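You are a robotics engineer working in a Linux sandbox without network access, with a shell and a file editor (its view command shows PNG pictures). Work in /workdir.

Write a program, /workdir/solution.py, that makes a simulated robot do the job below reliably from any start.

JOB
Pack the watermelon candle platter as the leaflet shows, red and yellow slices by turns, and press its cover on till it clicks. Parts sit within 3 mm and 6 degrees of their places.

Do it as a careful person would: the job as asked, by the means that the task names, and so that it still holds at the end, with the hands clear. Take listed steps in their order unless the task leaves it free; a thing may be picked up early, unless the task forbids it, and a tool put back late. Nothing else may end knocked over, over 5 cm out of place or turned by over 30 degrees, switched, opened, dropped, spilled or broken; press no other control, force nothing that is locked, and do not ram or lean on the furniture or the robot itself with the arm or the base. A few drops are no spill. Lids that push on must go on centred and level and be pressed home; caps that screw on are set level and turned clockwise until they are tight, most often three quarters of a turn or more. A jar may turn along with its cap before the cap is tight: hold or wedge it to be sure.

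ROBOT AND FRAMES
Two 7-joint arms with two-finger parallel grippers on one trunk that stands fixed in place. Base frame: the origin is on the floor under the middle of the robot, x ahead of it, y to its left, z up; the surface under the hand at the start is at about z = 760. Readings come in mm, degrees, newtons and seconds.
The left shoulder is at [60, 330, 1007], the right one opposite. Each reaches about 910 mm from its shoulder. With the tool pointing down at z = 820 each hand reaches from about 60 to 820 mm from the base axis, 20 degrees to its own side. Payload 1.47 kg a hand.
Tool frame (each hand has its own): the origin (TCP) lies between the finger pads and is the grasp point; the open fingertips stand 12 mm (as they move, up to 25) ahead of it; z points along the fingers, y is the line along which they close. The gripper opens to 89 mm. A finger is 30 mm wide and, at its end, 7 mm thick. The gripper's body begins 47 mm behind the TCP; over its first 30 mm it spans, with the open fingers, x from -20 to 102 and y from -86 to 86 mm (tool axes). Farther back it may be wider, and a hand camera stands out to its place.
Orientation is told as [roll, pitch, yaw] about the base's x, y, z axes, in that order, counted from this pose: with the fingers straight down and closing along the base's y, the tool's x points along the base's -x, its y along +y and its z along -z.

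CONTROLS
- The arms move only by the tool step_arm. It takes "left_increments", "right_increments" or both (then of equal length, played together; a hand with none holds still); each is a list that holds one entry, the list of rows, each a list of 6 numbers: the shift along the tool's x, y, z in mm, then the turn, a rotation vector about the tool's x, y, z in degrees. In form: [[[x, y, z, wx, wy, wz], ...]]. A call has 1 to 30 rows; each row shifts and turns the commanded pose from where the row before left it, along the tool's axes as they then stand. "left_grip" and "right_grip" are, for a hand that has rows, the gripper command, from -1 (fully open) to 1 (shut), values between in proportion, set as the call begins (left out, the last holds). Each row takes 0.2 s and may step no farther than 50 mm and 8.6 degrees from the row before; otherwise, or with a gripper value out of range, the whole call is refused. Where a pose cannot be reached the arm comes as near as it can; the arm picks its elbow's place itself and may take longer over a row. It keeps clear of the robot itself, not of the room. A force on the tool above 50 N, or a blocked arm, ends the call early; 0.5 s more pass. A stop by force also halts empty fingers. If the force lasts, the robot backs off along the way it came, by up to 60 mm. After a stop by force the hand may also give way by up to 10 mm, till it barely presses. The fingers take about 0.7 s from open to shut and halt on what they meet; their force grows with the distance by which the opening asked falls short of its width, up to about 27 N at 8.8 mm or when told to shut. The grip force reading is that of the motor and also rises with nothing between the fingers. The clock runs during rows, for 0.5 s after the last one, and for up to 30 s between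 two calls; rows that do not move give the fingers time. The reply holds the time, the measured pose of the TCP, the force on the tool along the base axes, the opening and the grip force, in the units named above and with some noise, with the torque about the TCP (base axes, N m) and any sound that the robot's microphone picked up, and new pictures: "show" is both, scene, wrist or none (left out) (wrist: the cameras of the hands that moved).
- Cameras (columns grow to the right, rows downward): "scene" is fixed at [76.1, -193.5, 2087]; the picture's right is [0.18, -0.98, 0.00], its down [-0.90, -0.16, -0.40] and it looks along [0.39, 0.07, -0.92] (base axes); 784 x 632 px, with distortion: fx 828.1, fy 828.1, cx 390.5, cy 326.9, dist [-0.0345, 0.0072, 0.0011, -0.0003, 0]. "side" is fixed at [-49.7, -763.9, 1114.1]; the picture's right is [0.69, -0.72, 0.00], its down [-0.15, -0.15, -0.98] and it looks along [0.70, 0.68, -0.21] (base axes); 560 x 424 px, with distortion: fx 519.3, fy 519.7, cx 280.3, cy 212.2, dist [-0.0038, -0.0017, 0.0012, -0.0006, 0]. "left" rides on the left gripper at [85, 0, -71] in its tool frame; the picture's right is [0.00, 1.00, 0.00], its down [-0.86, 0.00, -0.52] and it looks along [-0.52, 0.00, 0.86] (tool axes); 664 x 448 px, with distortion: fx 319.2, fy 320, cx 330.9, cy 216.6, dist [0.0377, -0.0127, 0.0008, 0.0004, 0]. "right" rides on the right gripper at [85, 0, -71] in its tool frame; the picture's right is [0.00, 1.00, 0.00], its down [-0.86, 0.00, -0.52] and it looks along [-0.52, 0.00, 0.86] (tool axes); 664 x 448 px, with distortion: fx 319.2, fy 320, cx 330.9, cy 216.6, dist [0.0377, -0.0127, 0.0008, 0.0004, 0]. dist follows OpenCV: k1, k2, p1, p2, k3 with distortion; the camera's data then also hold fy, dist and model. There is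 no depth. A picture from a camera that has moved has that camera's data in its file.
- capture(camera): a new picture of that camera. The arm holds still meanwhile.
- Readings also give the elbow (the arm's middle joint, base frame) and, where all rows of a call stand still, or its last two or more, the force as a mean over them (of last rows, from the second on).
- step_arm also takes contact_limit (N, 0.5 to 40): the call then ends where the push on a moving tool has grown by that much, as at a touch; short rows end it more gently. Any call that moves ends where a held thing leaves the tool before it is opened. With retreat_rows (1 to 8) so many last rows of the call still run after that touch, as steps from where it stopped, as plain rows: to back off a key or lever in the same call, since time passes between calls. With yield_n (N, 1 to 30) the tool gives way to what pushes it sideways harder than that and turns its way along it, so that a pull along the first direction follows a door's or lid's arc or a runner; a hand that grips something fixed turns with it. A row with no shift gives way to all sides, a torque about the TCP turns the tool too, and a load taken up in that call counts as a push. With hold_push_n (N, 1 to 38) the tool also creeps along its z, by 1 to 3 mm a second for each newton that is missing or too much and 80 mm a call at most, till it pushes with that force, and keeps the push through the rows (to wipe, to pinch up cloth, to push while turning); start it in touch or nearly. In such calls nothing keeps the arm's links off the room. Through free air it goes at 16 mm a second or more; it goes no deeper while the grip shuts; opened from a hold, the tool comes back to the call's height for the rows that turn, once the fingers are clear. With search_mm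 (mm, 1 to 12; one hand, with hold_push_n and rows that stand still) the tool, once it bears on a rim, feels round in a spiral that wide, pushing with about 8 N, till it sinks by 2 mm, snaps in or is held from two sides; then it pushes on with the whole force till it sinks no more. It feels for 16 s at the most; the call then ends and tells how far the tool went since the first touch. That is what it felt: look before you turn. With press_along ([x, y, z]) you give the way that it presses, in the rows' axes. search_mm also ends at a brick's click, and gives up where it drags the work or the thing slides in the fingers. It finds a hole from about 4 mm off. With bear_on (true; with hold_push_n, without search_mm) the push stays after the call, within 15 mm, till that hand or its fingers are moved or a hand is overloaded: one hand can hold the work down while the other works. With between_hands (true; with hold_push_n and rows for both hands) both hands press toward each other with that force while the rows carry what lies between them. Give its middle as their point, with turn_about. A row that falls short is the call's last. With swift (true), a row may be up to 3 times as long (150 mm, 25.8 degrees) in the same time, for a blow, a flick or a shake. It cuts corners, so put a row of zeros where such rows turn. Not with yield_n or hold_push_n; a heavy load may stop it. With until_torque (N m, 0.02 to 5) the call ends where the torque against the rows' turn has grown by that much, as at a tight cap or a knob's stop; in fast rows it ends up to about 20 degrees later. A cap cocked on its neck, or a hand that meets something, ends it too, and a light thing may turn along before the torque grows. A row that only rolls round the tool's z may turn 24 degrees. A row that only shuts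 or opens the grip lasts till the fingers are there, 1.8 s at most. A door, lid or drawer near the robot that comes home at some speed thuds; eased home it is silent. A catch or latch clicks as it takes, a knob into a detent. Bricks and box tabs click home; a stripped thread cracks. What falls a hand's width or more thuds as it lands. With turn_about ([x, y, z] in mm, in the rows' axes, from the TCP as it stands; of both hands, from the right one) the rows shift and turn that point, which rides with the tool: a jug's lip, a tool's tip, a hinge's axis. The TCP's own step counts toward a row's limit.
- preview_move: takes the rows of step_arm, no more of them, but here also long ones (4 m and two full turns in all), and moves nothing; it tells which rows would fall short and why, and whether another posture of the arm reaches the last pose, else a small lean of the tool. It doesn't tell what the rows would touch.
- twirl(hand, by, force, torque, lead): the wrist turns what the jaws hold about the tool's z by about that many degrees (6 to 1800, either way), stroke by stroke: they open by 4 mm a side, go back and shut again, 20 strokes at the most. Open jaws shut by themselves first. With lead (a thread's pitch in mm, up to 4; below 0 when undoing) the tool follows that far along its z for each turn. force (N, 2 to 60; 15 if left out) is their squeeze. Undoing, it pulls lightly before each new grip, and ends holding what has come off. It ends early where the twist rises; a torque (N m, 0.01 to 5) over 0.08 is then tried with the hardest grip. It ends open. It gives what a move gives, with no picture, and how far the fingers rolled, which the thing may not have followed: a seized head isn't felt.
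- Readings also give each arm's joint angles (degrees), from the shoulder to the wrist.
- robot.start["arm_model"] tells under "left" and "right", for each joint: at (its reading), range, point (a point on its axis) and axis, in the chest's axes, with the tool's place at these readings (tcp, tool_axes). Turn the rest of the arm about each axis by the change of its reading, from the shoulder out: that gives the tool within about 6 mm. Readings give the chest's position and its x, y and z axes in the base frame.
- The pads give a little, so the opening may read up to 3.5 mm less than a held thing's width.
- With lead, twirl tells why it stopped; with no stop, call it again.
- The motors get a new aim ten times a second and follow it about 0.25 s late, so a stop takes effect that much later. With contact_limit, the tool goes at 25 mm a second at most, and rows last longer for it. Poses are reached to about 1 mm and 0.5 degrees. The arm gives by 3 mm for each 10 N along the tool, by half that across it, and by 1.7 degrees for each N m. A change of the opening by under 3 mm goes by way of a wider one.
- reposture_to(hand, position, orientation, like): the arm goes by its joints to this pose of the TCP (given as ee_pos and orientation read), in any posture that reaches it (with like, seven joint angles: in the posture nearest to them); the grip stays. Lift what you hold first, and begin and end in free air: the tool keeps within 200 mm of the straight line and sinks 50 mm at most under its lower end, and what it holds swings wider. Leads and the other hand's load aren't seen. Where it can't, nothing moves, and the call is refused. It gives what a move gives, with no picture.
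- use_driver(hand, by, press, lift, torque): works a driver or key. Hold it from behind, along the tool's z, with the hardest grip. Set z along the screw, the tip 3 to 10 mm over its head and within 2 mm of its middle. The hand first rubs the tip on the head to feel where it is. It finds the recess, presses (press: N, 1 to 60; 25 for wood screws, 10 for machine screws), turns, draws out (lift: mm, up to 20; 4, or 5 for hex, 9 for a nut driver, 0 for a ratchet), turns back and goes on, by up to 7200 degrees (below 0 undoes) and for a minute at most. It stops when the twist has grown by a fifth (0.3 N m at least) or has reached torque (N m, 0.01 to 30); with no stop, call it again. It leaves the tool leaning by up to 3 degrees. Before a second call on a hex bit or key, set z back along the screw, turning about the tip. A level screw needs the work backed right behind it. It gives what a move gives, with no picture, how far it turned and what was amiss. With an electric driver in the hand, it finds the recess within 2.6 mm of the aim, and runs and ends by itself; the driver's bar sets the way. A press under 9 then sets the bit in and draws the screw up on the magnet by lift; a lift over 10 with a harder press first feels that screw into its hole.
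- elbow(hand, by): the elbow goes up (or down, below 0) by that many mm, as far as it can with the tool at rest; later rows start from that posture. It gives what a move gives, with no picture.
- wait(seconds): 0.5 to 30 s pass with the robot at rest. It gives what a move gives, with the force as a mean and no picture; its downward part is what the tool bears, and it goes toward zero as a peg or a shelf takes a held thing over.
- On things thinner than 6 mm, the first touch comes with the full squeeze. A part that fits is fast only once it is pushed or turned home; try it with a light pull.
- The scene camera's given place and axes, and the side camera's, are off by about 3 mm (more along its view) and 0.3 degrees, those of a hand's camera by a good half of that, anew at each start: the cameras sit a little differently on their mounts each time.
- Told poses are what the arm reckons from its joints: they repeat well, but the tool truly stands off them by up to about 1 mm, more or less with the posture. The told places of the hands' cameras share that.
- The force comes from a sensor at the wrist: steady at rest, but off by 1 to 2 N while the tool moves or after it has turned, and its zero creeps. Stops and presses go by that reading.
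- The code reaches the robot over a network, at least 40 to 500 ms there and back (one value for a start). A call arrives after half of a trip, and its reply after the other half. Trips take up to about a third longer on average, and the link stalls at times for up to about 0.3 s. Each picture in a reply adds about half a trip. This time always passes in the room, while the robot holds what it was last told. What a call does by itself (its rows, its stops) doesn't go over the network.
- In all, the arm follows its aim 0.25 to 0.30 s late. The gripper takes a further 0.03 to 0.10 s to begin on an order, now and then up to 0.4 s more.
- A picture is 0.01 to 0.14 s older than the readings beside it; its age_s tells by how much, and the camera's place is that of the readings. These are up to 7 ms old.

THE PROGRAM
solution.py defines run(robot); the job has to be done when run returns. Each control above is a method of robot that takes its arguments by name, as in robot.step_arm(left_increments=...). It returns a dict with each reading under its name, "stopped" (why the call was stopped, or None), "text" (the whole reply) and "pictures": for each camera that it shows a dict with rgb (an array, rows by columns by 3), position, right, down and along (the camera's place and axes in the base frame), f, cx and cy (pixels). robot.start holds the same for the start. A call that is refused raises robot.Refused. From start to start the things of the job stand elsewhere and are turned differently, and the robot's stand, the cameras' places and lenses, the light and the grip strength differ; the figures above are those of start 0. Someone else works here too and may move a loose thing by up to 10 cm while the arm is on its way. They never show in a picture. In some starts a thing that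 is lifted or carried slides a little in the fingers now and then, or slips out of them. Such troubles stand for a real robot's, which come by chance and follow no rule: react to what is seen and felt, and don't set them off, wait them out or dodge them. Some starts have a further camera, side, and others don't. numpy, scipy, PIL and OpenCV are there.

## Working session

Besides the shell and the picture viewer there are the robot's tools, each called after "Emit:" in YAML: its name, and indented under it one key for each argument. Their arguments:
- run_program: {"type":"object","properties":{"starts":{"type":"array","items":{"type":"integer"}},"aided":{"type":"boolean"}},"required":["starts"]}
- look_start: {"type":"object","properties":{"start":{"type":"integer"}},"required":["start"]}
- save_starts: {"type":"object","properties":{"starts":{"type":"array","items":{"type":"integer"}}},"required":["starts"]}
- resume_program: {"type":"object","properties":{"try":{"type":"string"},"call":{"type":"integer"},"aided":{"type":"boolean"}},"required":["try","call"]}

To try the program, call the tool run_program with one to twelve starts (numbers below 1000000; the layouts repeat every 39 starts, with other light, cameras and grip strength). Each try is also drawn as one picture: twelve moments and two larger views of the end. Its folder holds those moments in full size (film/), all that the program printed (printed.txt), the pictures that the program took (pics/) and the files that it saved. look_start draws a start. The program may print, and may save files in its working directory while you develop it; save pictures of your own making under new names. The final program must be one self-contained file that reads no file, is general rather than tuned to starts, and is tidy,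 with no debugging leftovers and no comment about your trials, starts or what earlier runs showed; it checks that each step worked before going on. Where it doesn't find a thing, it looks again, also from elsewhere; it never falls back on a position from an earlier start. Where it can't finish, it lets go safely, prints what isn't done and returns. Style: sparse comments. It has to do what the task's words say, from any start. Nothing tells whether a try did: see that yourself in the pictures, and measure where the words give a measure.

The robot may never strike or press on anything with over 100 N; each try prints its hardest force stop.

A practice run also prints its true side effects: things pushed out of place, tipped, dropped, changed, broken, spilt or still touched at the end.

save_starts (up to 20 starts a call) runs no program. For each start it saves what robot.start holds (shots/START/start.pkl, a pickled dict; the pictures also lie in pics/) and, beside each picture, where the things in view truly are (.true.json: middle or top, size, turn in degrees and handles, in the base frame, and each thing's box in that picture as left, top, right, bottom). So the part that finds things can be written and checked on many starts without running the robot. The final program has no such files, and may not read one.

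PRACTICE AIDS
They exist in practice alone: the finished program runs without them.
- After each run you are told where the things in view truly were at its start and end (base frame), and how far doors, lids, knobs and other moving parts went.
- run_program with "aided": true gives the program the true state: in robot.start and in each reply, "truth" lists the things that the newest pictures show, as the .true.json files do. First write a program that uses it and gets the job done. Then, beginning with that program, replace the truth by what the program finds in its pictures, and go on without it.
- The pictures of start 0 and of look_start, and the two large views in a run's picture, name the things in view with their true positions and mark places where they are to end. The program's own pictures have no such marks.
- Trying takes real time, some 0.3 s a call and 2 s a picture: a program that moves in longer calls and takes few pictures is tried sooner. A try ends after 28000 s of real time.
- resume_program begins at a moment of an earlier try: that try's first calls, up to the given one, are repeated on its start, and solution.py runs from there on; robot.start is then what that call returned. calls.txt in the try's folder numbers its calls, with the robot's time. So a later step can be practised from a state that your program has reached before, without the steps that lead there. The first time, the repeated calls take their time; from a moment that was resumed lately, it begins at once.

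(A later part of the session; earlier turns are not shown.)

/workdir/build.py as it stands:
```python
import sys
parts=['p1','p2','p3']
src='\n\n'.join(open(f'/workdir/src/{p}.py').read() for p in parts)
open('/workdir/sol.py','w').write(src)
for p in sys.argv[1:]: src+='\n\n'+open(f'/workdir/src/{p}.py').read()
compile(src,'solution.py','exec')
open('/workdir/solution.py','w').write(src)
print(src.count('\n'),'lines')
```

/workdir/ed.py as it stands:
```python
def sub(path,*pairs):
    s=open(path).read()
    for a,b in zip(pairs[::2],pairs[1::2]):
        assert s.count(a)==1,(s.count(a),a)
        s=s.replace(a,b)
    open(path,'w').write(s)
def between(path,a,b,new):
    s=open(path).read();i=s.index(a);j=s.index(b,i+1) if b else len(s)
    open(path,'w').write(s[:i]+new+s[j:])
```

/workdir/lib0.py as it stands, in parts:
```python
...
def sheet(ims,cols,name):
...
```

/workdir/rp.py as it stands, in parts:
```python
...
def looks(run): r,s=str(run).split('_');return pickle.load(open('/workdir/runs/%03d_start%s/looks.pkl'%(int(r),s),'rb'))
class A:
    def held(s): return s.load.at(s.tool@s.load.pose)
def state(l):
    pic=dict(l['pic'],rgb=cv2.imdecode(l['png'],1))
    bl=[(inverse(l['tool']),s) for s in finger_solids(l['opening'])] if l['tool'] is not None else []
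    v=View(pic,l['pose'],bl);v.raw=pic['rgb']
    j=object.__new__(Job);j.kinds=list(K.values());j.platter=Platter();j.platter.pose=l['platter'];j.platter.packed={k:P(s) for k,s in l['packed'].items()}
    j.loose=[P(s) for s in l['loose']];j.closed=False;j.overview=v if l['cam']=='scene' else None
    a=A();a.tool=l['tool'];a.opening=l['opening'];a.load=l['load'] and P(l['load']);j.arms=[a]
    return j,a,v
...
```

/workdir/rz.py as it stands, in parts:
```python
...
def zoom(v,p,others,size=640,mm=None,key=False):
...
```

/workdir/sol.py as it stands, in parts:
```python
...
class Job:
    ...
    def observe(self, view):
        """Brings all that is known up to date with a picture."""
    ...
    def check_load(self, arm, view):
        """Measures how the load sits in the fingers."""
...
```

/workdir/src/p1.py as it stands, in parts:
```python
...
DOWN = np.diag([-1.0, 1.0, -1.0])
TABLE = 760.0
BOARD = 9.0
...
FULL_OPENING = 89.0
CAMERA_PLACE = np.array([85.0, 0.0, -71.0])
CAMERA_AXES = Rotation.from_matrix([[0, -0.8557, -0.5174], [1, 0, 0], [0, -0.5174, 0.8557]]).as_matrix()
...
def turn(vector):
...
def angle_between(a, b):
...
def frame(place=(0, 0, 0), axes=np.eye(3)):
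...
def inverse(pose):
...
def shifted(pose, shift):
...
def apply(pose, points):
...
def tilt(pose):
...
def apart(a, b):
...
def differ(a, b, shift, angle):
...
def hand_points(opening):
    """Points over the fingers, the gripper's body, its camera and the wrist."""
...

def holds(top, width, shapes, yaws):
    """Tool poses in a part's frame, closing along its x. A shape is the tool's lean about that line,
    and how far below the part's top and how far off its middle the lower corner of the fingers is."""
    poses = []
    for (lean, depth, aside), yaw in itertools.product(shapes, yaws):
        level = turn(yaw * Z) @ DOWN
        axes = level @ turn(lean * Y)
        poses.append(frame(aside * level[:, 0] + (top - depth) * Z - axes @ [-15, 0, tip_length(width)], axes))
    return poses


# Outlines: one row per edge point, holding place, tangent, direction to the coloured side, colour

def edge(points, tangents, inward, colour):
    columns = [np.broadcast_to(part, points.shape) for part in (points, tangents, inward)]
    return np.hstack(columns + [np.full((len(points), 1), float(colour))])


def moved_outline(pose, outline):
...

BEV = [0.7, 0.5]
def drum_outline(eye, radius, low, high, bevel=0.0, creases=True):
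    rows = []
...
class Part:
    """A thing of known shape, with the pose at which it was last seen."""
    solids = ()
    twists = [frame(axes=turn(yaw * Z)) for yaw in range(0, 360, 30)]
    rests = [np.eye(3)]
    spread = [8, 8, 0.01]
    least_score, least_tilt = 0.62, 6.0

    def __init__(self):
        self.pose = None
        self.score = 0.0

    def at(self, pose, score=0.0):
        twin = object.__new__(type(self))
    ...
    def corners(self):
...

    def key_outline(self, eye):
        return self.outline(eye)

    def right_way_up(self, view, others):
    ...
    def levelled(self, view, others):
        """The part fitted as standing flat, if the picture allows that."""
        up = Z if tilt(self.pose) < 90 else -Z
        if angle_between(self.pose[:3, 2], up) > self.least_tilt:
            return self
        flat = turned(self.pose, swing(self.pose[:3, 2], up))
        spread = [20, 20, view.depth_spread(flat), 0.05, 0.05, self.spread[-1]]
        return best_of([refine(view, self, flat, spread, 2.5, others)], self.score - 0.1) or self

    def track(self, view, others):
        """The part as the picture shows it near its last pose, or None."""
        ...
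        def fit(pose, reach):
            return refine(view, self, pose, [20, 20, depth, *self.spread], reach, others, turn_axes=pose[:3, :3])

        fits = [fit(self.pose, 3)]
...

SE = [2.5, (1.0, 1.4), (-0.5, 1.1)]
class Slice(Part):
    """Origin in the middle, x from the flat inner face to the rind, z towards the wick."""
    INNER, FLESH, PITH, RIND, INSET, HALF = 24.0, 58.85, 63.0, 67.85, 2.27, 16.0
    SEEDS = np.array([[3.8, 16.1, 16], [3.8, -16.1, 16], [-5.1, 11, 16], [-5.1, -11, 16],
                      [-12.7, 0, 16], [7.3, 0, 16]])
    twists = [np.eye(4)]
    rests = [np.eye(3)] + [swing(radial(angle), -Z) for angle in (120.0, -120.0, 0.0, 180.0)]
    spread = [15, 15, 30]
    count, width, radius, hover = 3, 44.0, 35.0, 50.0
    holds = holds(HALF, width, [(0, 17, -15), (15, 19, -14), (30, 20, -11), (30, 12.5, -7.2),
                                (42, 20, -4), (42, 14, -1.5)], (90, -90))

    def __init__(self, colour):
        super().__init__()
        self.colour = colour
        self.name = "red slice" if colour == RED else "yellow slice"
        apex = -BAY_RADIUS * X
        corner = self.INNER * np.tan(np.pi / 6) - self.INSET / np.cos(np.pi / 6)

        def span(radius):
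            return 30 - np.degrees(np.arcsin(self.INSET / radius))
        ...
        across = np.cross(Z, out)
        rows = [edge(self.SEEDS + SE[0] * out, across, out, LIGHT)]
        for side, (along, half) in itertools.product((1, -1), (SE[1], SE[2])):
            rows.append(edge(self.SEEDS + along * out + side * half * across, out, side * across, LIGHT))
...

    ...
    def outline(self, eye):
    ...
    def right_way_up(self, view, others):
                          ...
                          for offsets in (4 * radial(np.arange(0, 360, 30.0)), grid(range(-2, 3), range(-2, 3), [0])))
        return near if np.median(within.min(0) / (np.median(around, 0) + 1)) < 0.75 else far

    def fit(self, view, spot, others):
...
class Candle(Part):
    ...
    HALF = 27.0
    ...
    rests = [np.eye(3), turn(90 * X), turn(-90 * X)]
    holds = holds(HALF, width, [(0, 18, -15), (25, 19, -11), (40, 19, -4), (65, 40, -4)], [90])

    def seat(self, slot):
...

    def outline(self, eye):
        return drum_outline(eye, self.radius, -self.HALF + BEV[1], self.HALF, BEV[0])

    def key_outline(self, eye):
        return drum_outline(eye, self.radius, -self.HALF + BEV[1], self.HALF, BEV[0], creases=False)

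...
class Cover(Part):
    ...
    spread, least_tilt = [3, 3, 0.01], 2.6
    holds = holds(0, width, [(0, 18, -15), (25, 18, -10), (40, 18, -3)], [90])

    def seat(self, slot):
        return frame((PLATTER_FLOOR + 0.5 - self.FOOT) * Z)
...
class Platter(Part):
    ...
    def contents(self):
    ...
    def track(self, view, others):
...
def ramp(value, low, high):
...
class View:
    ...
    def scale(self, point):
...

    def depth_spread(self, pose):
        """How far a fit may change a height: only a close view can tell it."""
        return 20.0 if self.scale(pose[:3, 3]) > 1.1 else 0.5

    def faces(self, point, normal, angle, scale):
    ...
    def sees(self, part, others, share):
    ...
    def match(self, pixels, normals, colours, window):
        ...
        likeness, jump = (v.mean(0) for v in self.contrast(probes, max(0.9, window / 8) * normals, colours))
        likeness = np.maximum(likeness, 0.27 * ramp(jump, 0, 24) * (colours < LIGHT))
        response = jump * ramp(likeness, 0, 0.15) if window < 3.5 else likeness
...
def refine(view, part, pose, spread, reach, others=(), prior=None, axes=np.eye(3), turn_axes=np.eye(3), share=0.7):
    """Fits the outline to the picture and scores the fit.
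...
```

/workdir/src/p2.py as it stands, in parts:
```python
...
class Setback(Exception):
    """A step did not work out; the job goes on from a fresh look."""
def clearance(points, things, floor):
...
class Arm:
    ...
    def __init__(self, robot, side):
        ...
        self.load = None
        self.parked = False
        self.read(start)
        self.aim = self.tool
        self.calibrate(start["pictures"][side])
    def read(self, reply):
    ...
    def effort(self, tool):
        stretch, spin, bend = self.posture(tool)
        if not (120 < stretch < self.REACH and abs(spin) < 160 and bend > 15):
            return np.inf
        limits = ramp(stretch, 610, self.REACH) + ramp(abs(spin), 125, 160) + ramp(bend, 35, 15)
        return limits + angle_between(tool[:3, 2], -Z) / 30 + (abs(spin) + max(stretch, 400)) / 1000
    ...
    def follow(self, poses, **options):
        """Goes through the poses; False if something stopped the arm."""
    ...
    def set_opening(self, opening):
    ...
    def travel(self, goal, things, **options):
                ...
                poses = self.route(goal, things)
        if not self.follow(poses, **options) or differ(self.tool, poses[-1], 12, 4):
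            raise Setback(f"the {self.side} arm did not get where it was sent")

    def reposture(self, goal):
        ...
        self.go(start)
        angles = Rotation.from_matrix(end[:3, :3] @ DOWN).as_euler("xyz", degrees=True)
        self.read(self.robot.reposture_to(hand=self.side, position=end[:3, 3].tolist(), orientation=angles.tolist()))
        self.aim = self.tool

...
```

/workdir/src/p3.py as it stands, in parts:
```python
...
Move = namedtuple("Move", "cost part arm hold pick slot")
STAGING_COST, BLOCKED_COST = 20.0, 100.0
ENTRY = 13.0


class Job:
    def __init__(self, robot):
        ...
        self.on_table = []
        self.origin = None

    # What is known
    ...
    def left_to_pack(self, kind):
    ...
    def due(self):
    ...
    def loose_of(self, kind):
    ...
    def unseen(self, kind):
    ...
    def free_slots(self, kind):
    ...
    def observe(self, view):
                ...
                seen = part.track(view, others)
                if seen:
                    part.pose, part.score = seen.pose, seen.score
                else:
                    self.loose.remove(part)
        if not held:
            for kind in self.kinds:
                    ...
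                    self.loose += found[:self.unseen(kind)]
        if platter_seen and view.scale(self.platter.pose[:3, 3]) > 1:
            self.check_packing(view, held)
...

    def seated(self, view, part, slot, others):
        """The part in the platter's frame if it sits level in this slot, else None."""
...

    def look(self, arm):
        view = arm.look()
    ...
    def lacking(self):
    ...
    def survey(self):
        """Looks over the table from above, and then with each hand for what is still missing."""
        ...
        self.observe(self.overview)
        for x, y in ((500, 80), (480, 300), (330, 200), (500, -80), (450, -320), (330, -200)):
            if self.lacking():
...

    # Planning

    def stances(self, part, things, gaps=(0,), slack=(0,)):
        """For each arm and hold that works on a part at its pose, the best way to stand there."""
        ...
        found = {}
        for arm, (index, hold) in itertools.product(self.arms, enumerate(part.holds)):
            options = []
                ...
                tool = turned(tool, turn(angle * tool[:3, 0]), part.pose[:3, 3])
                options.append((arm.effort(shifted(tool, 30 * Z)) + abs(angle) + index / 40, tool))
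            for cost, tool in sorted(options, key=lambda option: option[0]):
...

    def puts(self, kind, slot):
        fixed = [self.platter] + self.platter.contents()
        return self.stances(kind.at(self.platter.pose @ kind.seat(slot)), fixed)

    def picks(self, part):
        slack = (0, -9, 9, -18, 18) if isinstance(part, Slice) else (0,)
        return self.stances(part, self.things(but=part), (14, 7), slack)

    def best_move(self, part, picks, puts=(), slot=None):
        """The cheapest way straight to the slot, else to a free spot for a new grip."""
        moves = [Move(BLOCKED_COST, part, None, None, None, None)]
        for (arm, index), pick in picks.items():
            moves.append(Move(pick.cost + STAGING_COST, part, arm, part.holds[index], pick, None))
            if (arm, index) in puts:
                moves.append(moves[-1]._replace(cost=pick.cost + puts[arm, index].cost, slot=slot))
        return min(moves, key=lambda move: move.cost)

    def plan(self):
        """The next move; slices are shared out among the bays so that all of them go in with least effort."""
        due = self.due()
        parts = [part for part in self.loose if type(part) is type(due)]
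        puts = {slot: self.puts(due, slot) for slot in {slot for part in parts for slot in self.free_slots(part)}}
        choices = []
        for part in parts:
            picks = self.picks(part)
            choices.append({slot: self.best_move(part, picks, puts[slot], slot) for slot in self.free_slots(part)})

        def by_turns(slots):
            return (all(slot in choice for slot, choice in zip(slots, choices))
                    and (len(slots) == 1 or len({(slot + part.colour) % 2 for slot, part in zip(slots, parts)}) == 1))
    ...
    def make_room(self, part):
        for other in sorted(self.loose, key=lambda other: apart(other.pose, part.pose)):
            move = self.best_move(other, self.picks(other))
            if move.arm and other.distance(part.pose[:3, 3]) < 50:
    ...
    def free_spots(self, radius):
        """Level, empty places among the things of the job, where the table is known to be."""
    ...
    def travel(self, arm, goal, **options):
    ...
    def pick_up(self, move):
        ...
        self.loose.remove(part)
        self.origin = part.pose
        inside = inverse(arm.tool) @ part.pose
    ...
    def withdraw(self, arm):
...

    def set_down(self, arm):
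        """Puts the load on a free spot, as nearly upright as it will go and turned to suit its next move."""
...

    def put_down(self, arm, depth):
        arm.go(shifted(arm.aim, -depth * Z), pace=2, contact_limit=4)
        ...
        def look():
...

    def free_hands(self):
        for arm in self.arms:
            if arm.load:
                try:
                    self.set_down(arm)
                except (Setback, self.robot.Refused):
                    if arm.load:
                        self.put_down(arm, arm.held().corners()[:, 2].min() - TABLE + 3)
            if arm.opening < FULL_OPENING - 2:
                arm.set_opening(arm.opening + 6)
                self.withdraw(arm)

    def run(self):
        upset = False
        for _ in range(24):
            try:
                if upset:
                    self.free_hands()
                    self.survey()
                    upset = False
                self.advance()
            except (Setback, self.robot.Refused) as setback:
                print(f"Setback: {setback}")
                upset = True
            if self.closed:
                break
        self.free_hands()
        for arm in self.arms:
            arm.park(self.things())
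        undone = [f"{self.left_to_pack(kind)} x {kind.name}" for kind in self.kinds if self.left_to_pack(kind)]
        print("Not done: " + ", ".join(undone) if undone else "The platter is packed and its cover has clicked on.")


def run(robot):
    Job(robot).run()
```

View /workdir/v/a.png

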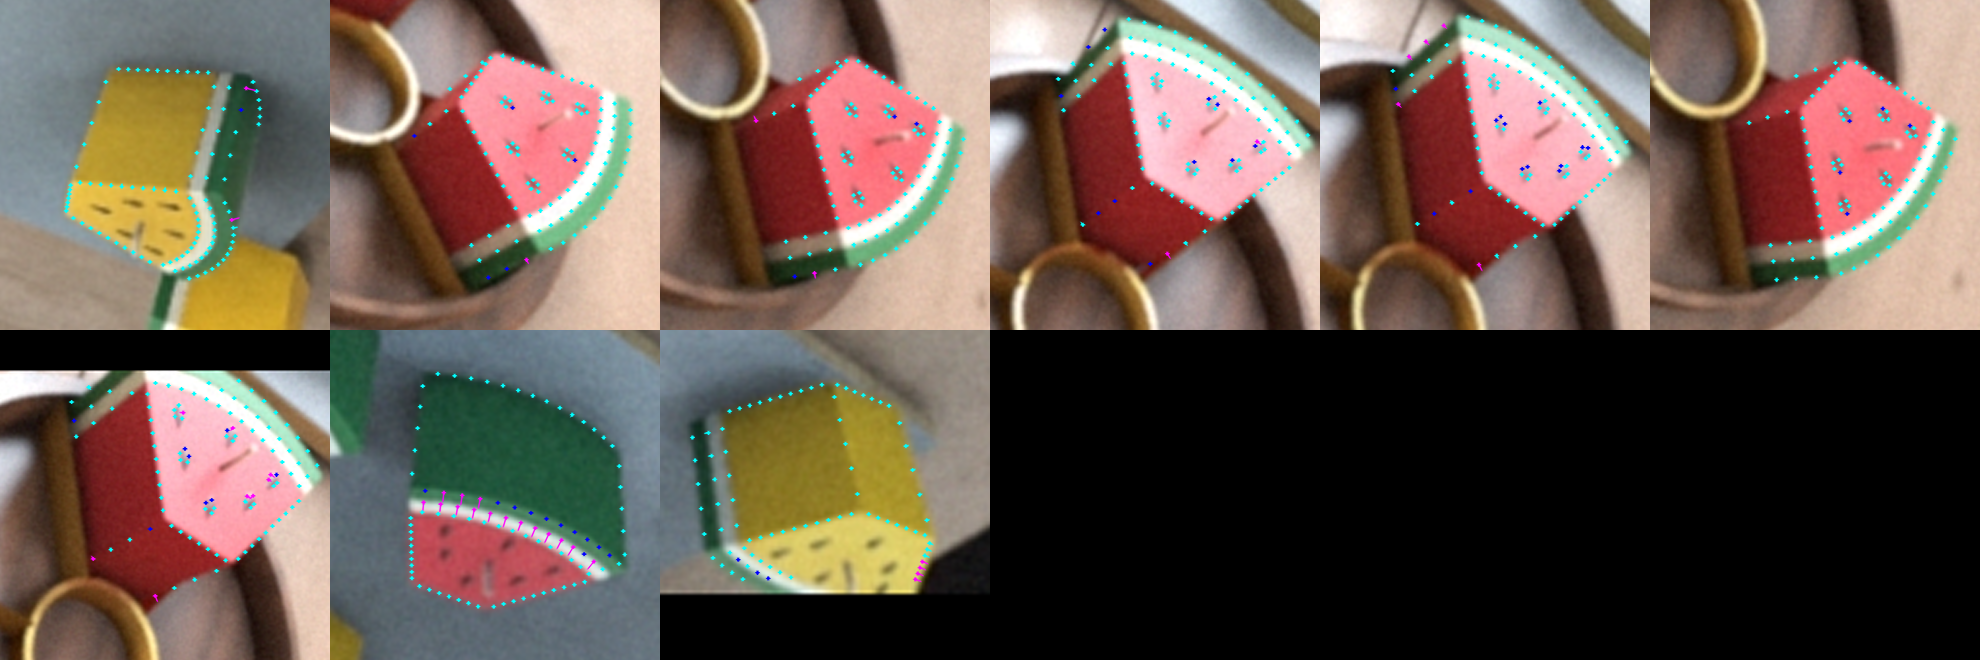

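```bash
cd /workdir && export OMP_NUM_THREADS=1 OPENBLAS_NUM_THREADS=1 && cat > e1.py <<'EOF'
from ed import *
P='src/p1.py'
sub(P,'SE = [2.5, (1.0, 1.4), (-0.5, 1.1)]\n','','SE[0] * out','2.45 * out','(SE[1], SE[2])','((1.0, 1.35), (-0.5, 1.2))',
'BEV = [0.7, 0.5]\n','',
'-self.HALF + BEV[1], self.HALF, BEV[0])','0.5 - self.HALF, self.HALF, 0.5)',
'-self.HALF + BEV[1], self.HALF, BEV[0], creases','0.5 - self.HALF, self.HALF, 0.5, creases',
'''        return near if np.median(within.min(0) / (np.median(around, 0) + 1)) < 0.75 else far
''','''        shade = np.median(within.min(0) / (np.median(around, 0) + 1))
        return near if shade < 0.85 else far if shade > 0.92 else self
''',
'''            return refine(view, self, pose, [20, 20, depth, *self.spread], reach, others, turn_axes=pose[:3, :3])
''','''            spread = [20, 20, depth, *self.spread]
            return refine(view, self, pose, spread, reach, others, turn_axes=pose[:3, :3], share=0.5)
''',
'flat, spread, 2.5, others)]','flat, spread, 2.5, others, share=0.5)]',
'''    return poses


# Outlines''','''    return poses


def every_way(holds):
    """The holds also with the hand's camera on the other side, and also on the upturned part."""
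    holds = holds + [hold @ frame(axes=turn(180 * Z)) for hold in holds]
    return holds + [frame(axes=turn(180 * X)) @ hold for hold in holds]


# Outlines''',
'''    rests = [np.eye(3)]
    spread = [8''','''    rests, rocks = [np.eye(3)], [0]
    spread = [8''',
'''    def key_outline(self, eye):
        return self.outline(eye)
''','''    def landings(self, hold):
        """Ways to put the part on a flat surface from a hold: cost, pose when let go, and pose at rest."""
        def standing(axes):
            return frame(-min((solid.corners @ axes[2]).min() for solid in self.solids) * Z, axes)

        found = []
        for rest, rock in itertools.product(self.rests, self.rocks):
            pose = standing(rest @ turn(rock * X))
            if tilt(pose @ hold) > 110 and apply(pose @ hold, hand_points(self.width + 8))[:, 2].min() > -1:
                found.append((angle_between(rest[2], Z) / 10 + abs(rock) / 10, pose, standing(rest)))
        return found

    def key_outline(self, eye):
        return self.outline(eye)
''',
'''(120.0, -120.0, 0.0, 180.0)]
''','''(120.0, -120.0, 0.0, 180.0)]
    rocks = [0, -15, 15, -32, 32]
''',
'''(42, 14, -1.5)], (90, -90))
''','''(42, 14, -1.5)], (90, -90))
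    spare_holds = every_way(holds + grips(HALF, width, [(0, 10, -15), (65, 27, -7.5)], (90, -90)))
''',
'''(40, 19, -4), (65, 40, -4)], [90])
''','''(40, 19, -4)], [90])
    spare_holds = every_way(holds + grips(HALF, width, [(45, 28, -6), (62, 38, -4), (90, 42, 8)], [90]))
''',
'''(40, 18, -3)], [90])
''','''(40, 18, -3)], [90])
    spare_holds = holds
''','def holds(top','def grips(top')
s=open(P).read().replace('holds = holds(','holds = grips(');open(P,'w').write(s)

P='src/p2.py'
sub(P,'''        self.parked = False
        self.read(start)''','''        self.parked = False
        self.out_of_reach = []
        self.read(start)''',
'''        if not (120 < stretch < self.REACH and abs(spin) < 160 and bend > 15):
            return np.inf
''','''        wrist = tool[:3, 3] - self.HAND * tool[:3, 2]
        if (not (120 < stretch < self.REACH and abs(spin) < 160 and bend > 15)
                or np.linalg.norm(wrist - self.shoulder * [1, -1, 1]) < 300
                or not all(differ(tool, pose, 60, 12) for pose in self.out_of_reach)):
            return np.inf
''',
'''        if not self.follow(poses, **options) or differ(self.tool, poses[-1], 12, 4):
            raise Setback(f"the {self.side} arm did not get where it was sent")
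''','''        if not self.follow(poses, **options):
            raise Setback(f"the {self.side} arm was stopped on its way")
        if differ(self.tool, poses[-1], 12, 4):
            self.give_up(goal)

    def give_up(self, goal):
        self.out_of_reach.append(goal)
        raise Setback(f"the {self.side} arm cannot get where it was sent")
''',
'''        self.read(self.robot.reposture_to(hand=self.side, position=end[:3, 3].tolist(), orientation=angles.tolist()))
''','''        try:
            self.read(self.robot.reposture_to(hand=self.side, position=end[:3, 3].tolist(), orientation=angles))
        except self.robot.Refused:
            self.give_up(goal)
''','''as_euler("xyz", degrees=True)
        try''','''as_euler("xyz", degrees=True).tolist()
        try''')

P='src/p3.py'
between(P,'    def seated(','    def look(self, arm)','''    def seated(self, view, kind, slot, others, least):
        """A part of this kind, in the platter's frame, if one is seen to sit level in this slot."""
        seat = self.platter.pose @ kind.seat(slot)
        level = refine(view, kind, seat, [2, 2, 0.1, 0.05, 0.05, kind.spread[-1]], 3, others, share=0.4)
        if level.score < least or differ(seat, level.right_way_up(view, others).pose, 2.9, 4.5):
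            return None
        free = level.track(view, others)
        if free and free.score > level.score + 0.1 and differ(level.pose, free.pose, 5.5, 7):
            return None
        return level.at(inverse(self.platter.pose) @ level.pose, level.score)

    def check_packing(self, view, held):
        """Counts as packed just those parts that are seen to sit in their places."""
        packed = self.platter.packed
        for slot in list(packed):
            was = packed.pop(slot)
            part, others = was.at(self.platter.pose @ was.pose), self.things() + held
            now = self.seated(view, part, slot, others, 0.45) if view.sees(part, others, 0.42) else was
            if now:
                packed[slot] = now
            else:
                self.loose += filter(None, [part.track(view, others)])
        for kind in self.kinds[:-1]:
            for slot in self.free_slots(kind):
                seat = self.platter.pose @ kind.seat(slot)
                part = next((part for part in self.loose_of(kind) if apart(part.pose, seat) < 8), None)
                if (part or self.unseen(kind) > 0) and slot in self.free_slots(kind):
                    now = self.seated(view, kind, slot, self.things(but=part) + held, 0.55 if part else 0.8)
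                    if now:
                        packed[slot] = now
                        self.loose = [other for other in self.loose if other is not part]

''')
sub(P,'''                if seen:
                    part.pose, part.score = seen.pose, seen.score
                else:
                    self.loose.remove(part)
''','''                if not seen:
                    self.loose.remove(part)
                    self.lost_at = part.pose[:2, 3]
                elif view.is_close(seen.pose) or apart(seen.pose, part.pose) > 12:
                    part.pose, part.score = seen.pose, seen.score
''',
'view.scale(self.platter.pose[:3, 3]) > 1:','view.is_close(self.platter.pose):',
'''        self.origin = None
''','''        self.taken_from = self.lost_at = None
''','self.origin = part.pose','self.taken_from = part.pose[:3, 3]')
between(P,'        for x, y in ((500, 80)','    # Planning','''        likely = [self.lost_at, None if self.platter.pose is None else self.platter.pose[:2, 3]]
        for place in [place for place in likely if place is not None] + SEARCH_PLACES:
            if self.lacking():
                self.look_at(np.r_[place, TABLE + 20])

    def look_at(self, place):
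        views = []
        for arm, yaw, lean in itertools.product(self.arms, range(0, 360, 30), (10, 30)):
            axes = turn(yaw * Z) @ DOWN @ turn(lean * Y)
            tool = frame(place - axes @ (CAMERA_PLACE + 230 * CAMERA_AXES[:, 2] + 30 * X), axes)
            views.append((arm.effort(tool) + arm.parked + (30 - lean) / 20, arm, tool))
        cost, arm, tool = min(views, key=lambda view: view[0])
        if cost < np.inf:
            self.travel(arm, tool, show="wrist")
            self.look(arm)

''')
sub(P,'ENTRY = 13.0\n','ENTRY = 13.0\nSEARCH_PLACES = [(650, 120), (600, 350), (380, 300), (400, 50), (380, -250), (600, -350), (650, -120)]\n',
'def stances(self, part, things, gaps=(0,), slack=(0,)):','def stances(self, part, holds, things, gaps=(0,), slack=(0,)):',
'enumerate(part.holds)):','enumerate(holds)):','+ abs(angle) + index / 40, tool))','+ abs(angle) + 0.3 * index / len(holds), tool))')
between(P,'    def puts(self','    def plan(self)','''    def puts(self, kind, slot):
        fixed = [self.platter] + self.platter.contents()
        return self.stances(kind.at(self.platter.pose @ kind.seat(slot)), kind.holds, fixed)

    def picks(self, part, holds, slack=(0,)):
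        return self.stances(part, holds, self.things(but=part), (14, 7), slack)

    def moves(self, part, puts):
        """For each slot, the cheapest way straight there, else the way to a free spot for a new grip."""
        picks, found = self.picks(part, part.holds), {}
        for slot in self.free_slots(part):
            direct = [Move(pick.cost + puts[slot][arm, index].cost, part, arm, part.holds[index], pick, slot)
                      for (arm, index), pick in picks.items() if (arm, index) in puts[slot]]
            found[slot] = min(direct, key=lambda move: move.cost, default=None)
        detour = None if all(found.values()) else self.staging(part)
        return {slot: move or detour for slot, move in found.items()}

    def staging(self, part):
        moves = [Move(BLOCKED_COST, part, None, None, None, None)]
        for slack in ([0], [-8, 8, -16, 16]):
            for (arm, index), pick in self.picks(part, part.spare_holds, slack).items():
                hold = part.spare_holds[index]
                moves += [Move(STAGING_COST + pick.cost + cost, part, arm, hold, pick, None)
                          for cost, _, _ in part.landings(hold)]
            if len(moves) > 1:
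                break
        return min(moves, key=lambda move: move.cost)

''')
sub(P,'''        choices = []
        for part in parts:
            picks = self.picks(part)
            choices.append({slot: self.best_move(part, picks, puts[slot], slot) for slot in self.free_slots(part)})
''','''        choices = [self.moves(part, puts) for part in parts]
''','move = self.best_move(other, self.picks(other))','move = self.staging(other)')
between(P,'    def set_down(','    def put_down','''    def places_for(self, arm):
        """Tool poses that put the load on a free spot, with the pose in which it comes to rest; the best first."""
        load, things = arm.load, self.things()
        hold, points = inverse(load.pose), hand_points(load.width + 8)
        spots = self.free_spots(load.radius) or [self.taken_from]
        options = []
        for spot, yaw, (cost, pose, rest) in itertools.product(spots, range(0, 360, 30), load.landings(hold)):
            place = frame([*spot[:2], TABLE + BOARD], turn(yaw * Z))
            tool = place @ pose @ hold
            cost += arm.effort(tool) + apart(place, arm.tool) / 200
            if cost < np.inf and clearance(apply(tool, points) - BOARD * Z, things, 0) > 8:
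                options.append((cost, tool, place @ rest))
        return sorted(options, key=lambda option: option[0])

    def set_down(self, arm):
        """Puts the load on a free spot, as nearly upright as it will go and turned to suit its next move."""
        load, rated = arm.load, []
        puts = {slot: self.puts(load, slot) for slot in self.free_slots(load) if self.platter.pose is not None}
        for cost, tool, rest in self.places_for(arm)[:40]:
            later = min(move.cost for move in self.moves(load.at(rest), puts).values()) if puts else 0
            rated.append((cost + later, tool))
            if later < STAGING_COST:
                break
        if not rated:
            raise Setback(f"there is no free spot for the {load.name}")
        self.travel(arm, shifted(min(rated, key=lambda option: option[0])[1], 25 * Z))
        self.put_down(arm, 45)

''')
between(P,'    def free_hands(','def run(robot)','''    def free_hands(self):
        for arm in self.arms:
            for _ in range(3):
                if arm.load:
                    self.attempt(self.set_down, arm)
            if arm.load:
                self.put_down(arm, arm.held().corners()[:, 2].min() - TABLE + 3)
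            if arm.opening < FULL_OPENING - 2:
                self.lost_at = arm.tool[:2, 3]
                arm.set_opening(arm.opening + 6)
                self.withdraw(arm)

    def recover(self):
        self.free_hands()
        self.survey()

    def attempt(self, step, *arguments):
        try:
            step(*arguments)
        except (Setback, self.robot.Refused) as setback:
            print(f"Setback: {setback}")
            return False
        return True

    def run(self):
        upset, setbacks_in_a_row = False, 0
        for _ in range(50):
            upset = (upset and not self.attempt(self.recover)) or not self.attempt(self.advance)
            setbacks_in_a_row = setbacks_in_a_row + 1 if upset else 0
            if self.closed or setbacks_in_a_row == 6:
                break
        self.attempt(self.free_hands)
        for arm in self.arms:
            self.attempt(arm.park, self.things())
        undone = [f"{self.left_to_pack(kind)} x {kind.name}" for kind in self.kinds if self.left_to_pack(kind)]
        print("Not done: " + ", ".join(undone) if undone else "The platter is packed and its cover has clicked on.")


''')
P='src/p1.py'
sub(P,'''    def depth_spread(self, pose):
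        """How far a fit may change a height: only a close view can tell it."""
        return 20.0 if self.scale(pose[:3, 3]) > 1.1 else 0.5
''','''    def is_close(self, pose):
        return np.linalg.norm(pose[:3, 3] - self.eye) < 300

    def depth_spread(self, pose):
        """How far a fit may change a height: only a close view can tell it."""
        return 20.0 if self.is_close(pose) else 0.5
''')
EOF
python3 e1.py && python3 build.py dev && sed -i 's/j.closed=False;/j.closed=False;j.lost_at=None;/' rp.py && python3 ev.py 9_1 9_2 9_4 9_16 7_0 | cut -c1-170; cat tp.py; grep -h -B2 -A1 snap runs/009*/log.txt | grep -v truth | cut -c1-260
```

```text
1448 lines
9_1 38 ('loose', 'cover', 'near') [-3.6 -1.7 -4.8  2.2  0. ] s0.95
7_0 27 the yellow slice does not sit in the fingers as it should
7_0 27 ('held', 'slice', 'near') [ 0.2  1.3 -1.2 -8.9 -0.4] s0.00
('held', 'candle', 'near') 10 mean [ 0.4  0.7  0.2 -0.4  0. ] sd [1.  0.6 0.4 0.6 0. ] score [0.74 0.76 0.92]
('held', 'cover', 'near') 6 mean [ 0.2  0.5 -0.8 -0.4  0. ] sd [0.3 0.3 0.6 0.9 0. ] score [0.94 0.95 0.96]
('held', 'slice', 'near') 69 mean [ 0.   0.1  0.3 -0.1  0.1] sd [0.6 0.6 0.5 1.2 0.5] score [0.   0.79 0.92]
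('loose', 'candle', 'far') 5 mean [ -5.8 -11.   -7.4   1.6   0. ] sd [6.5 9.9 6.6 3.1 0. ] score [0.67 0.68 0.78]
('loose', 'candle', 'near') 17 mean [ 0.5  0.6 -0.4  0.1  0. ] sd [0.5 0.6 0.8 0.7 0. ] score [0.77 0.89 0.97]
('loose', 'candle', 'scene') 6 mean [1.1 0.9 1.7 1.2 0. ] sd [2.5 1.8 5.5 0.9 0. ] score [0.9  0.94 1.  ]
('loose', 'cover', 'near') 10 mean [-0.6  0.  -0.9  0.4  0. ] sd [1.  0.7 1.4 0.8 0. ] score [0.89 0.89 0.94]
('loose', 'cover', 'scene') 5 mean [ 1.7  0.9 -3.7  1.7  0. ] sd [2.4 2.3 3.6 0.4 0. ] score [1. 1. 1.]
('loose', 'slice', 'far') 15 mean [-0.8  1.1 -0.9 -0.  -0.2] sd [2.7 3.2 2.1 0.2 0.4] score [0.62 0.8  0.98]
('loose', 'slice', 'near') 113 mean [0.  0.1 0.  0.  0.2] sd [0.6 0.7 0.6 0.4 0.5] score [0.73 0.91 0.98]
('loose', 'slice', 'scene') 32 mean [ 2.3  1.9 -2.5  1.3 -0.5] sd [3.9 3.5 4.3 3.1 2. ] score [0.69 0.74 0.79]
('packed', 'candle', '') 12 mean [0. 0. 0. 0. 0.] sd [0. 0. 0. 0. 0.] score [0.76 0.84 0.92]
('packed', 'slice', '') 271 mean [0. 0. 0. 0. 0.] sd [0. 0. 0. 0. 0.] score [0.45 0.63 0.91]
import sys,time
from sol import *
from lib0 import load
class R: Refused=KeyError
def mk(s):
    d,th=load(s);r=R();r.start=d;Arm.calibrate=lambda *a:None;j=Job(r)
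    for t in th:
        n=t['name']
        if n in('red slice candle','yellow slice candle'): j.loose.append(j.kinds[n[0]=='y'].at(frame(t['centre'],turn(t['yaw']*Z))))
        if n=='round white candle': j.loose.append(Candle().at(frame(t['centre'],turn(t['tilt']*X))))
        if n=='clear platter cover': j.loose.append(Cover().at(frame(t['centre']+44.3*Z)))
        if n=='round gift platter': j.platter.pose=frame([*t['centre'][:2],760],turn(t['yaw']*Z))
    return j
if __name__=='__main__':
  for s in eval(sys.argv[1]):
    j=mk(s);o='';t0=time.time()
    for k in range(8):
        try:m=j.plan()
        except Setback as e: o+=str(e);break
        slot=m.slot if m.slot is not None else j.free_slots(m.part)[0]
        o+=' %s%s%d:%.1f'%(m.part.name[0],m.arm.side[0].upper(),round(angle_between(m.hold[:3,2],-Z)),m.cost)
        P=m.arm.route(m.pick.tool@frame(-60*Z),j.things());rows=np.array(m.arm.rows(P))
        assert np.linalg.norm(rows[:,:3],axis=1).max()<50 and np.linalg.norm(rows[:,3:],axis=1).max()<8.6
        j.loose.remove(m.part);j.platter.packed[slot]=m.part.at(m.part.seat(slot))
    print(s,o,'%.1fs'%(time.time()-t0))
  #141 step r n10 [461.4, -99.0, 871.5] [-0.4, 0.6, -140.7] F [0.4, -0.2, -0.3] w 27.6 q [  0.  47. -10.] t 260.8 
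  #142 step r n13 [461.2, -99.4, 870.0] [-0.2, 0.5, -140.7] F [0.2, 0.2, -0.3] w 27.6 q [  0.  46. -10.] t 264.0 ['heard: snap', "stopped in row 13 (right hand): the force on the tool changed by as much as was asked; the commanded pose now lies on the row's li
RELEASE
--
  #255 step r n10 [556.8, 12.3, 870.2] [-0.1, 0.0, -148.1] F [-0.3, -0.1, -0.1] w 27.5 q [-22.  61.  16.] t 470.0 
  #256 step r n13 [556.3, 11.4, 868.7] [-0.1, 0.0, -148.1] F [-6.9, -6.0, 16.4] w 27.5 q [-22.  61.  16.] t 473.2 ['heard: snap']
RELEASE
--
  #136 step r n11 [538.0, -35.0, 870.5] [0.0, -0.1, -146.7] F [-0.4, -0.1, 0.6] w 27.6 q [-0. 54. -2.] t 237.5 
  #137 step r n13 [537.9, -35.2, 869.5] [0.0, -0.2, -146.7] F [0.3, -0.4, 0.3] w 27.6 q [-0. 54. -1.] t 241.0 ['heard: snap', "stopped in row 13 (right hand): the force on the tool changed by as much as was asked; the commanded pose now lies on the row's line,
RELEASE
```

```bash
cd /workdir && export OMP_NUM_THREADS=1 OPENBLAS_NUM_THREADS=1 && cat > t10.py <<'EOF'
from rz import *
ims=[];f=Job.seated
def g(self,view,kind,slot,others,least):
    o=f(self,view,kind,slot,others,least)
    if least<.7 and (not o or o.score<.56):
        seat=self.platter.pose@kind.seat(slot);lv=refine(view,kind,seat,[2,2,.1,.05,.05,kind.spread[-1]],3,others,share=.4)
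        im=zoom(view,lv,others,330,100,True);cv2.putText(im,'%s:%d %.2f %s'%(r,i,lv.score,bool(o)),(5,20),0,.6,(255,255,0),2);ims.append((lv.score,im))
    return o
Job.seated=g
for r in sys.argv[1:]:
  for i,l in enumerate(looks(r)[:24 if r=='9_4' else 70]):
    if l['cam']=='scene':continue
    j,a,v=state(l)
    try:a.load and j.check_load(a,v)
    except Setback:pass
    j.observe(v)
print(len(ims));sheet([m for s,m in sorted(ims,key=lambda x:x[0])][:18],6,'v/a.png')
EOF
python3 t10.py 9_1 9_2 9_4 9_16 7_0; python3 tp.py '[4,6,16,37,38]'
```

```text
28
4  rL0:2.2 rL30:4.0 rL30:3.9 yL30:3.9 yL30:4.1 yR30:4.5 wR0:1.1 cR0:1.5 0.8s
6  rR0:1.8 rR15:3.3 rR15:3.5 yR0:2.0 yL30:3.8 yL30:4.0 wR0:1.0 cR0:1.2 0.6s
16  rL0:1.0 rL0:1.0 rL0:1.1 yL0:1.1 yL0:1.1 yR0:1.2 wR62:21.4 cR0:1.0 0.6s
37  rL0:1.1 rR0:1.5 rL15:2.5 yL0:1.1 yR0:1.3 yL0:1.4 wR62:21.4 cR0:1.1 0.6s
38  rL0:1.1 rL0:1.8 rL15:2.4 yL0:1.3 yL0:1.8 yR30:4.1 wL0:1.3 cR25:3.1 0.8s
```

View /workdir/v/a.png

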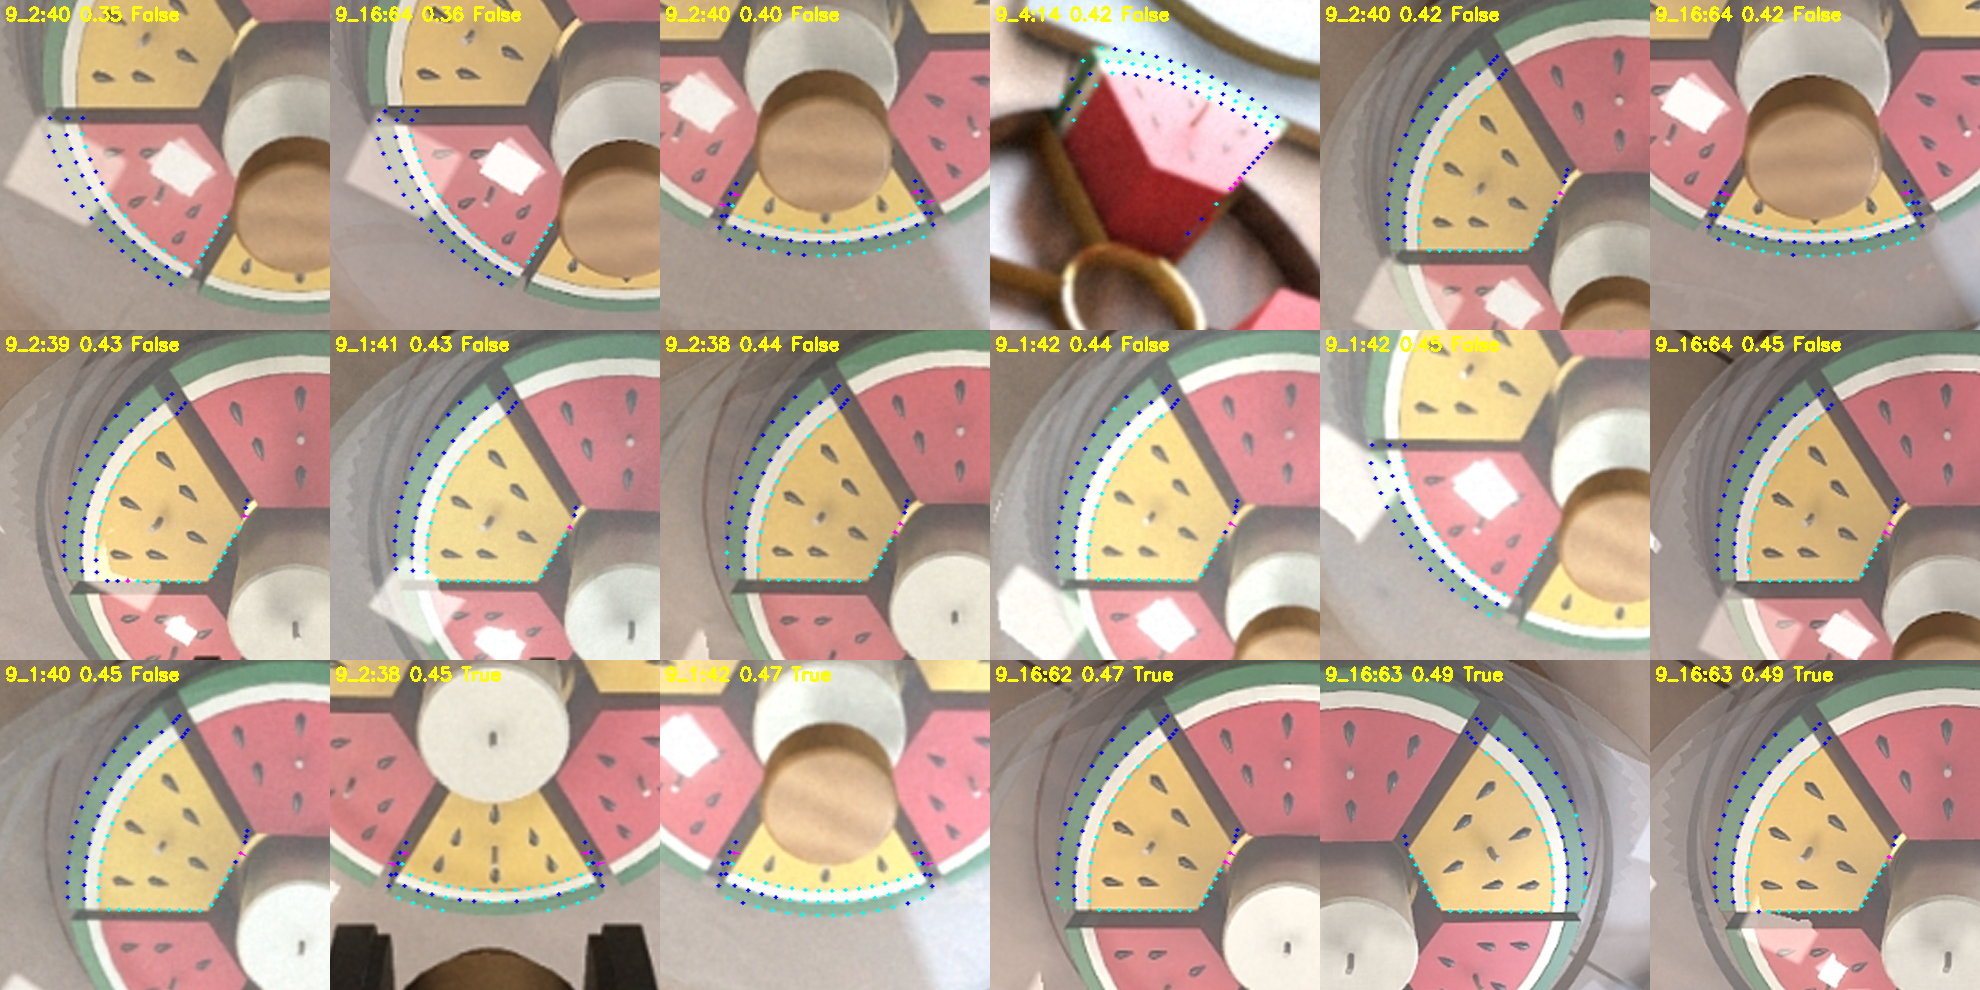

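```bash
cd /workdir && export OMP_NUM_THREADS=1 OPENBLAS_NUM_THREADS=1 && cat > e1.py <<'EOF'
from ed import *
P='src/p1.py'
sub(P,'0.27 * ramp(jump, 0, 24)','0.3 * ramp(jump, 0, 17)')
P='src/p3.py'
sub(P,'others, 0.45) if view.sees','others, 0.35) if view.sees',
'''        if platter_seen and view.is_close(self.platter.pose):
''','''        veiled = platter_seen and any(isinstance(part, Cover) and apart(part.pose, self.platter.pose) < 150
                                      for part in self.loose + held)
        if platter_seen and view.is_close(self.platter.pose) and not veiled:
''')
EOF
python3 e1.py; python3 build.py dev; cat > t11.py <<'EOF'
from rz import *
E=[];F=[];PS=[]
for r in sys.argv[1:]:
  for i,l in enumerate(looks(r)[:21 if r=='9_4' else 70]):
    if l['cam']=='scene':continue
    j,a,v=state(l);j.platter.score=-1
    try:a.load and j.check_load(a,v)
    except Setback:pass
    j.observe(v);h=[a.held()] if a.load else []
    if j.platter.score<0:continue
    PS.append((round(j.platter.score,2),r,i))
    if j.due().name=='cover' and a.load:continue
    F+=[p.score for p in j.platter.packed.values()]
    for k in j.kinds[:3]:
        for s in j.free_slots(k):
            lv=refine(v,k,j.platter.pose@k.seat(s),[2,2,.1,.05,.05,k.spread[-1]],3,j.things()+h,share=.4);E.append((round(lv.score,2),k.name[0],r,i,bool(h)))
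print(sorted(PS)[:12]);print(np.percentile(F,[0,1,5,50]));print(sorted(E)[::-1][:12]);print(sorted(e for e in E if e[1]!='w')[::-1][:12])
EOF
python3 t11.py 9_1 9_2 9_4 9_16 7_0; cat tv.py
```

```text
1450 lines
[(0.56, '9_16', 51), (0.57, '9_16', 37), (0.57, '9_16', 41), (0.57, '9_16', 46), (0.57, '9_16', 52), (0.58, '9_16', 36), (0.58, '9_16', 42), (0.58, '9_16', 47), (0.62, '9_16', 35), (0.62, '9_16', 40), (0.62, '9_16', 45), (0.63, '9_16', 48)]
[0.61 0.65 0.71 0.92]
[(0.99, 'y', '7_0', 31, True), (0.62, 'w', '9_4', 5, False), (0.6, 'w', '7_0', 16, True), (0.51, 'w', '9_1', 8, True), (0.48, 'w', '9_2', 3, True), (0.47, 'w', '9_16', 50, False), (0.46, 'w', '9_2', 5, False), (0.45, 'w', '9_16', 10, False), (0.44, 'w', '9_16', 20, False), (0.44, 'w', '9_1', 19, True), (0.43, 'w', '9_2', 13, True), (0.43, 'w', '9_16', 53, False)]
[(0.99, 'y', '7_0', 31, True), (0.16, 'y', '7_0', 5, False), (0.13, 'y', '9_4', 14, False), (0.12, 'y', '9_2', 3, True), (0.12, 'y', '7_0', 16, True), (0.12, 'y', '7_0', 3, True), (0.1, 'y', '9_4', 5, False), (0.1, 'y', '9_2', 11, False), (0.09, 'y', '9_1', 30, True), (0.09, 'y', '9_1', 5, False), (0.08, 'y', '7_0', 5, False), (0.07, 'y', '9_4', 4, True)]
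import sys,time,pickle
sys.path.insert(0,'src')
from lib0 import load,sheet
from p1 import *
np.set_printoptions(precision=2,suppress=True,linewidth=170)
def mkview(d,cn):
    p=d['pictures'][cn];A=Rotation.from_matrix(np.array([p['right'],p['down'],p['along']]).T).as_matrix()
    if cn in('scene','side'):return View(p,frame(p['position'],A))
    off,sc=camera_offset(p,d[cn+'_width']);tool=frame(d[cn+'_ee_pos'],A@CAMERA_AXES.T)
    if sc<.8:print('calib',cn,off@CAMERA_AXES,sc)
    return View(p,tool@frame(CAMERA_PLACE+off,CAMERA_AXES),[(inverse(tool),s) for s in finger_solids(d[cn+'_width'])])
NM={'red slice':'red slice candle','yellow slice':'yellow slice candle','white candle':'round white candle','cover':'clear platter cover','platter':'round gift platter'}
def err(p,th):
    c=apply(p.pose,np.array([0,0,{'cover':-44.3,'platter':12}.get(p.name,0)]))
    L=[t for t in th if t['name']==NM[p.name]]
    if not L:return np.full(5,999.)
    t=min(L,key=lambda t:np.linalg.norm(c-t['centre']))
    y=np.degrees(np.arctan2(p.pose[1,0],p.pose[0,0]))
    dy=wrap(y-t.get('yaw',0),60 if p.name=='platter' else 360) if p.name not in('cover','white candle') else 0
    return np.r_[c-t['centre'],dy,tilt(p.pose)-t['tilt']]
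def draw(v,parts,f=1.5):
    im=cv2.resize(v.rgb.astype(np.uint8),None,fx=f,fy=f,interpolation=cv2.INTER_CUBIC)
    for p in parts:
        if p is None:continue
        P=v.edges(p.outline,p.pose)[0]
        for u in v.project(P):cv2.circle(im,tuple((((u+.5)*f-.5)*8).astype(int)),8,(0,255,255),-1,cv2.LINE_AA,3)
        cv2.putText(im,'%.2f'%p.score,tuple((v.project(p.pose[:3,3])*f).astype(int)),0,.5,(0,0,255),2)
    return im
if __name__=='__main__':
    for s in eval(sys.argv[1]):
        d,th=load(s)
        for cn in sys.argv[2].split(','):
            t0=time.time();v=mkview(d,cn);T=[];F=[]
            for f in (lambda:find_slices(v,Slice(RED))+find_slices(v,Slice(YELLOW)),lambda:[find_candle(v)],lambda:[find_cover(v)],lambda:[find_platter(v,Platter())]):
                F+=[p for p in f() if p];T.append(time.time()-t0);t0=time.time()
            o=''
            for p in F:
                e=err(p,th);bad=np.hypot(*e[:2])>12 or abs(e[3])>8 or abs(e[4])>12
                o+=' %s%d'%(p.name[0],p.score*100)+(str(e.round().astype(int)) if bad else '')
            print(s,cn[:2],'%.1f'%sum(T),o)
```

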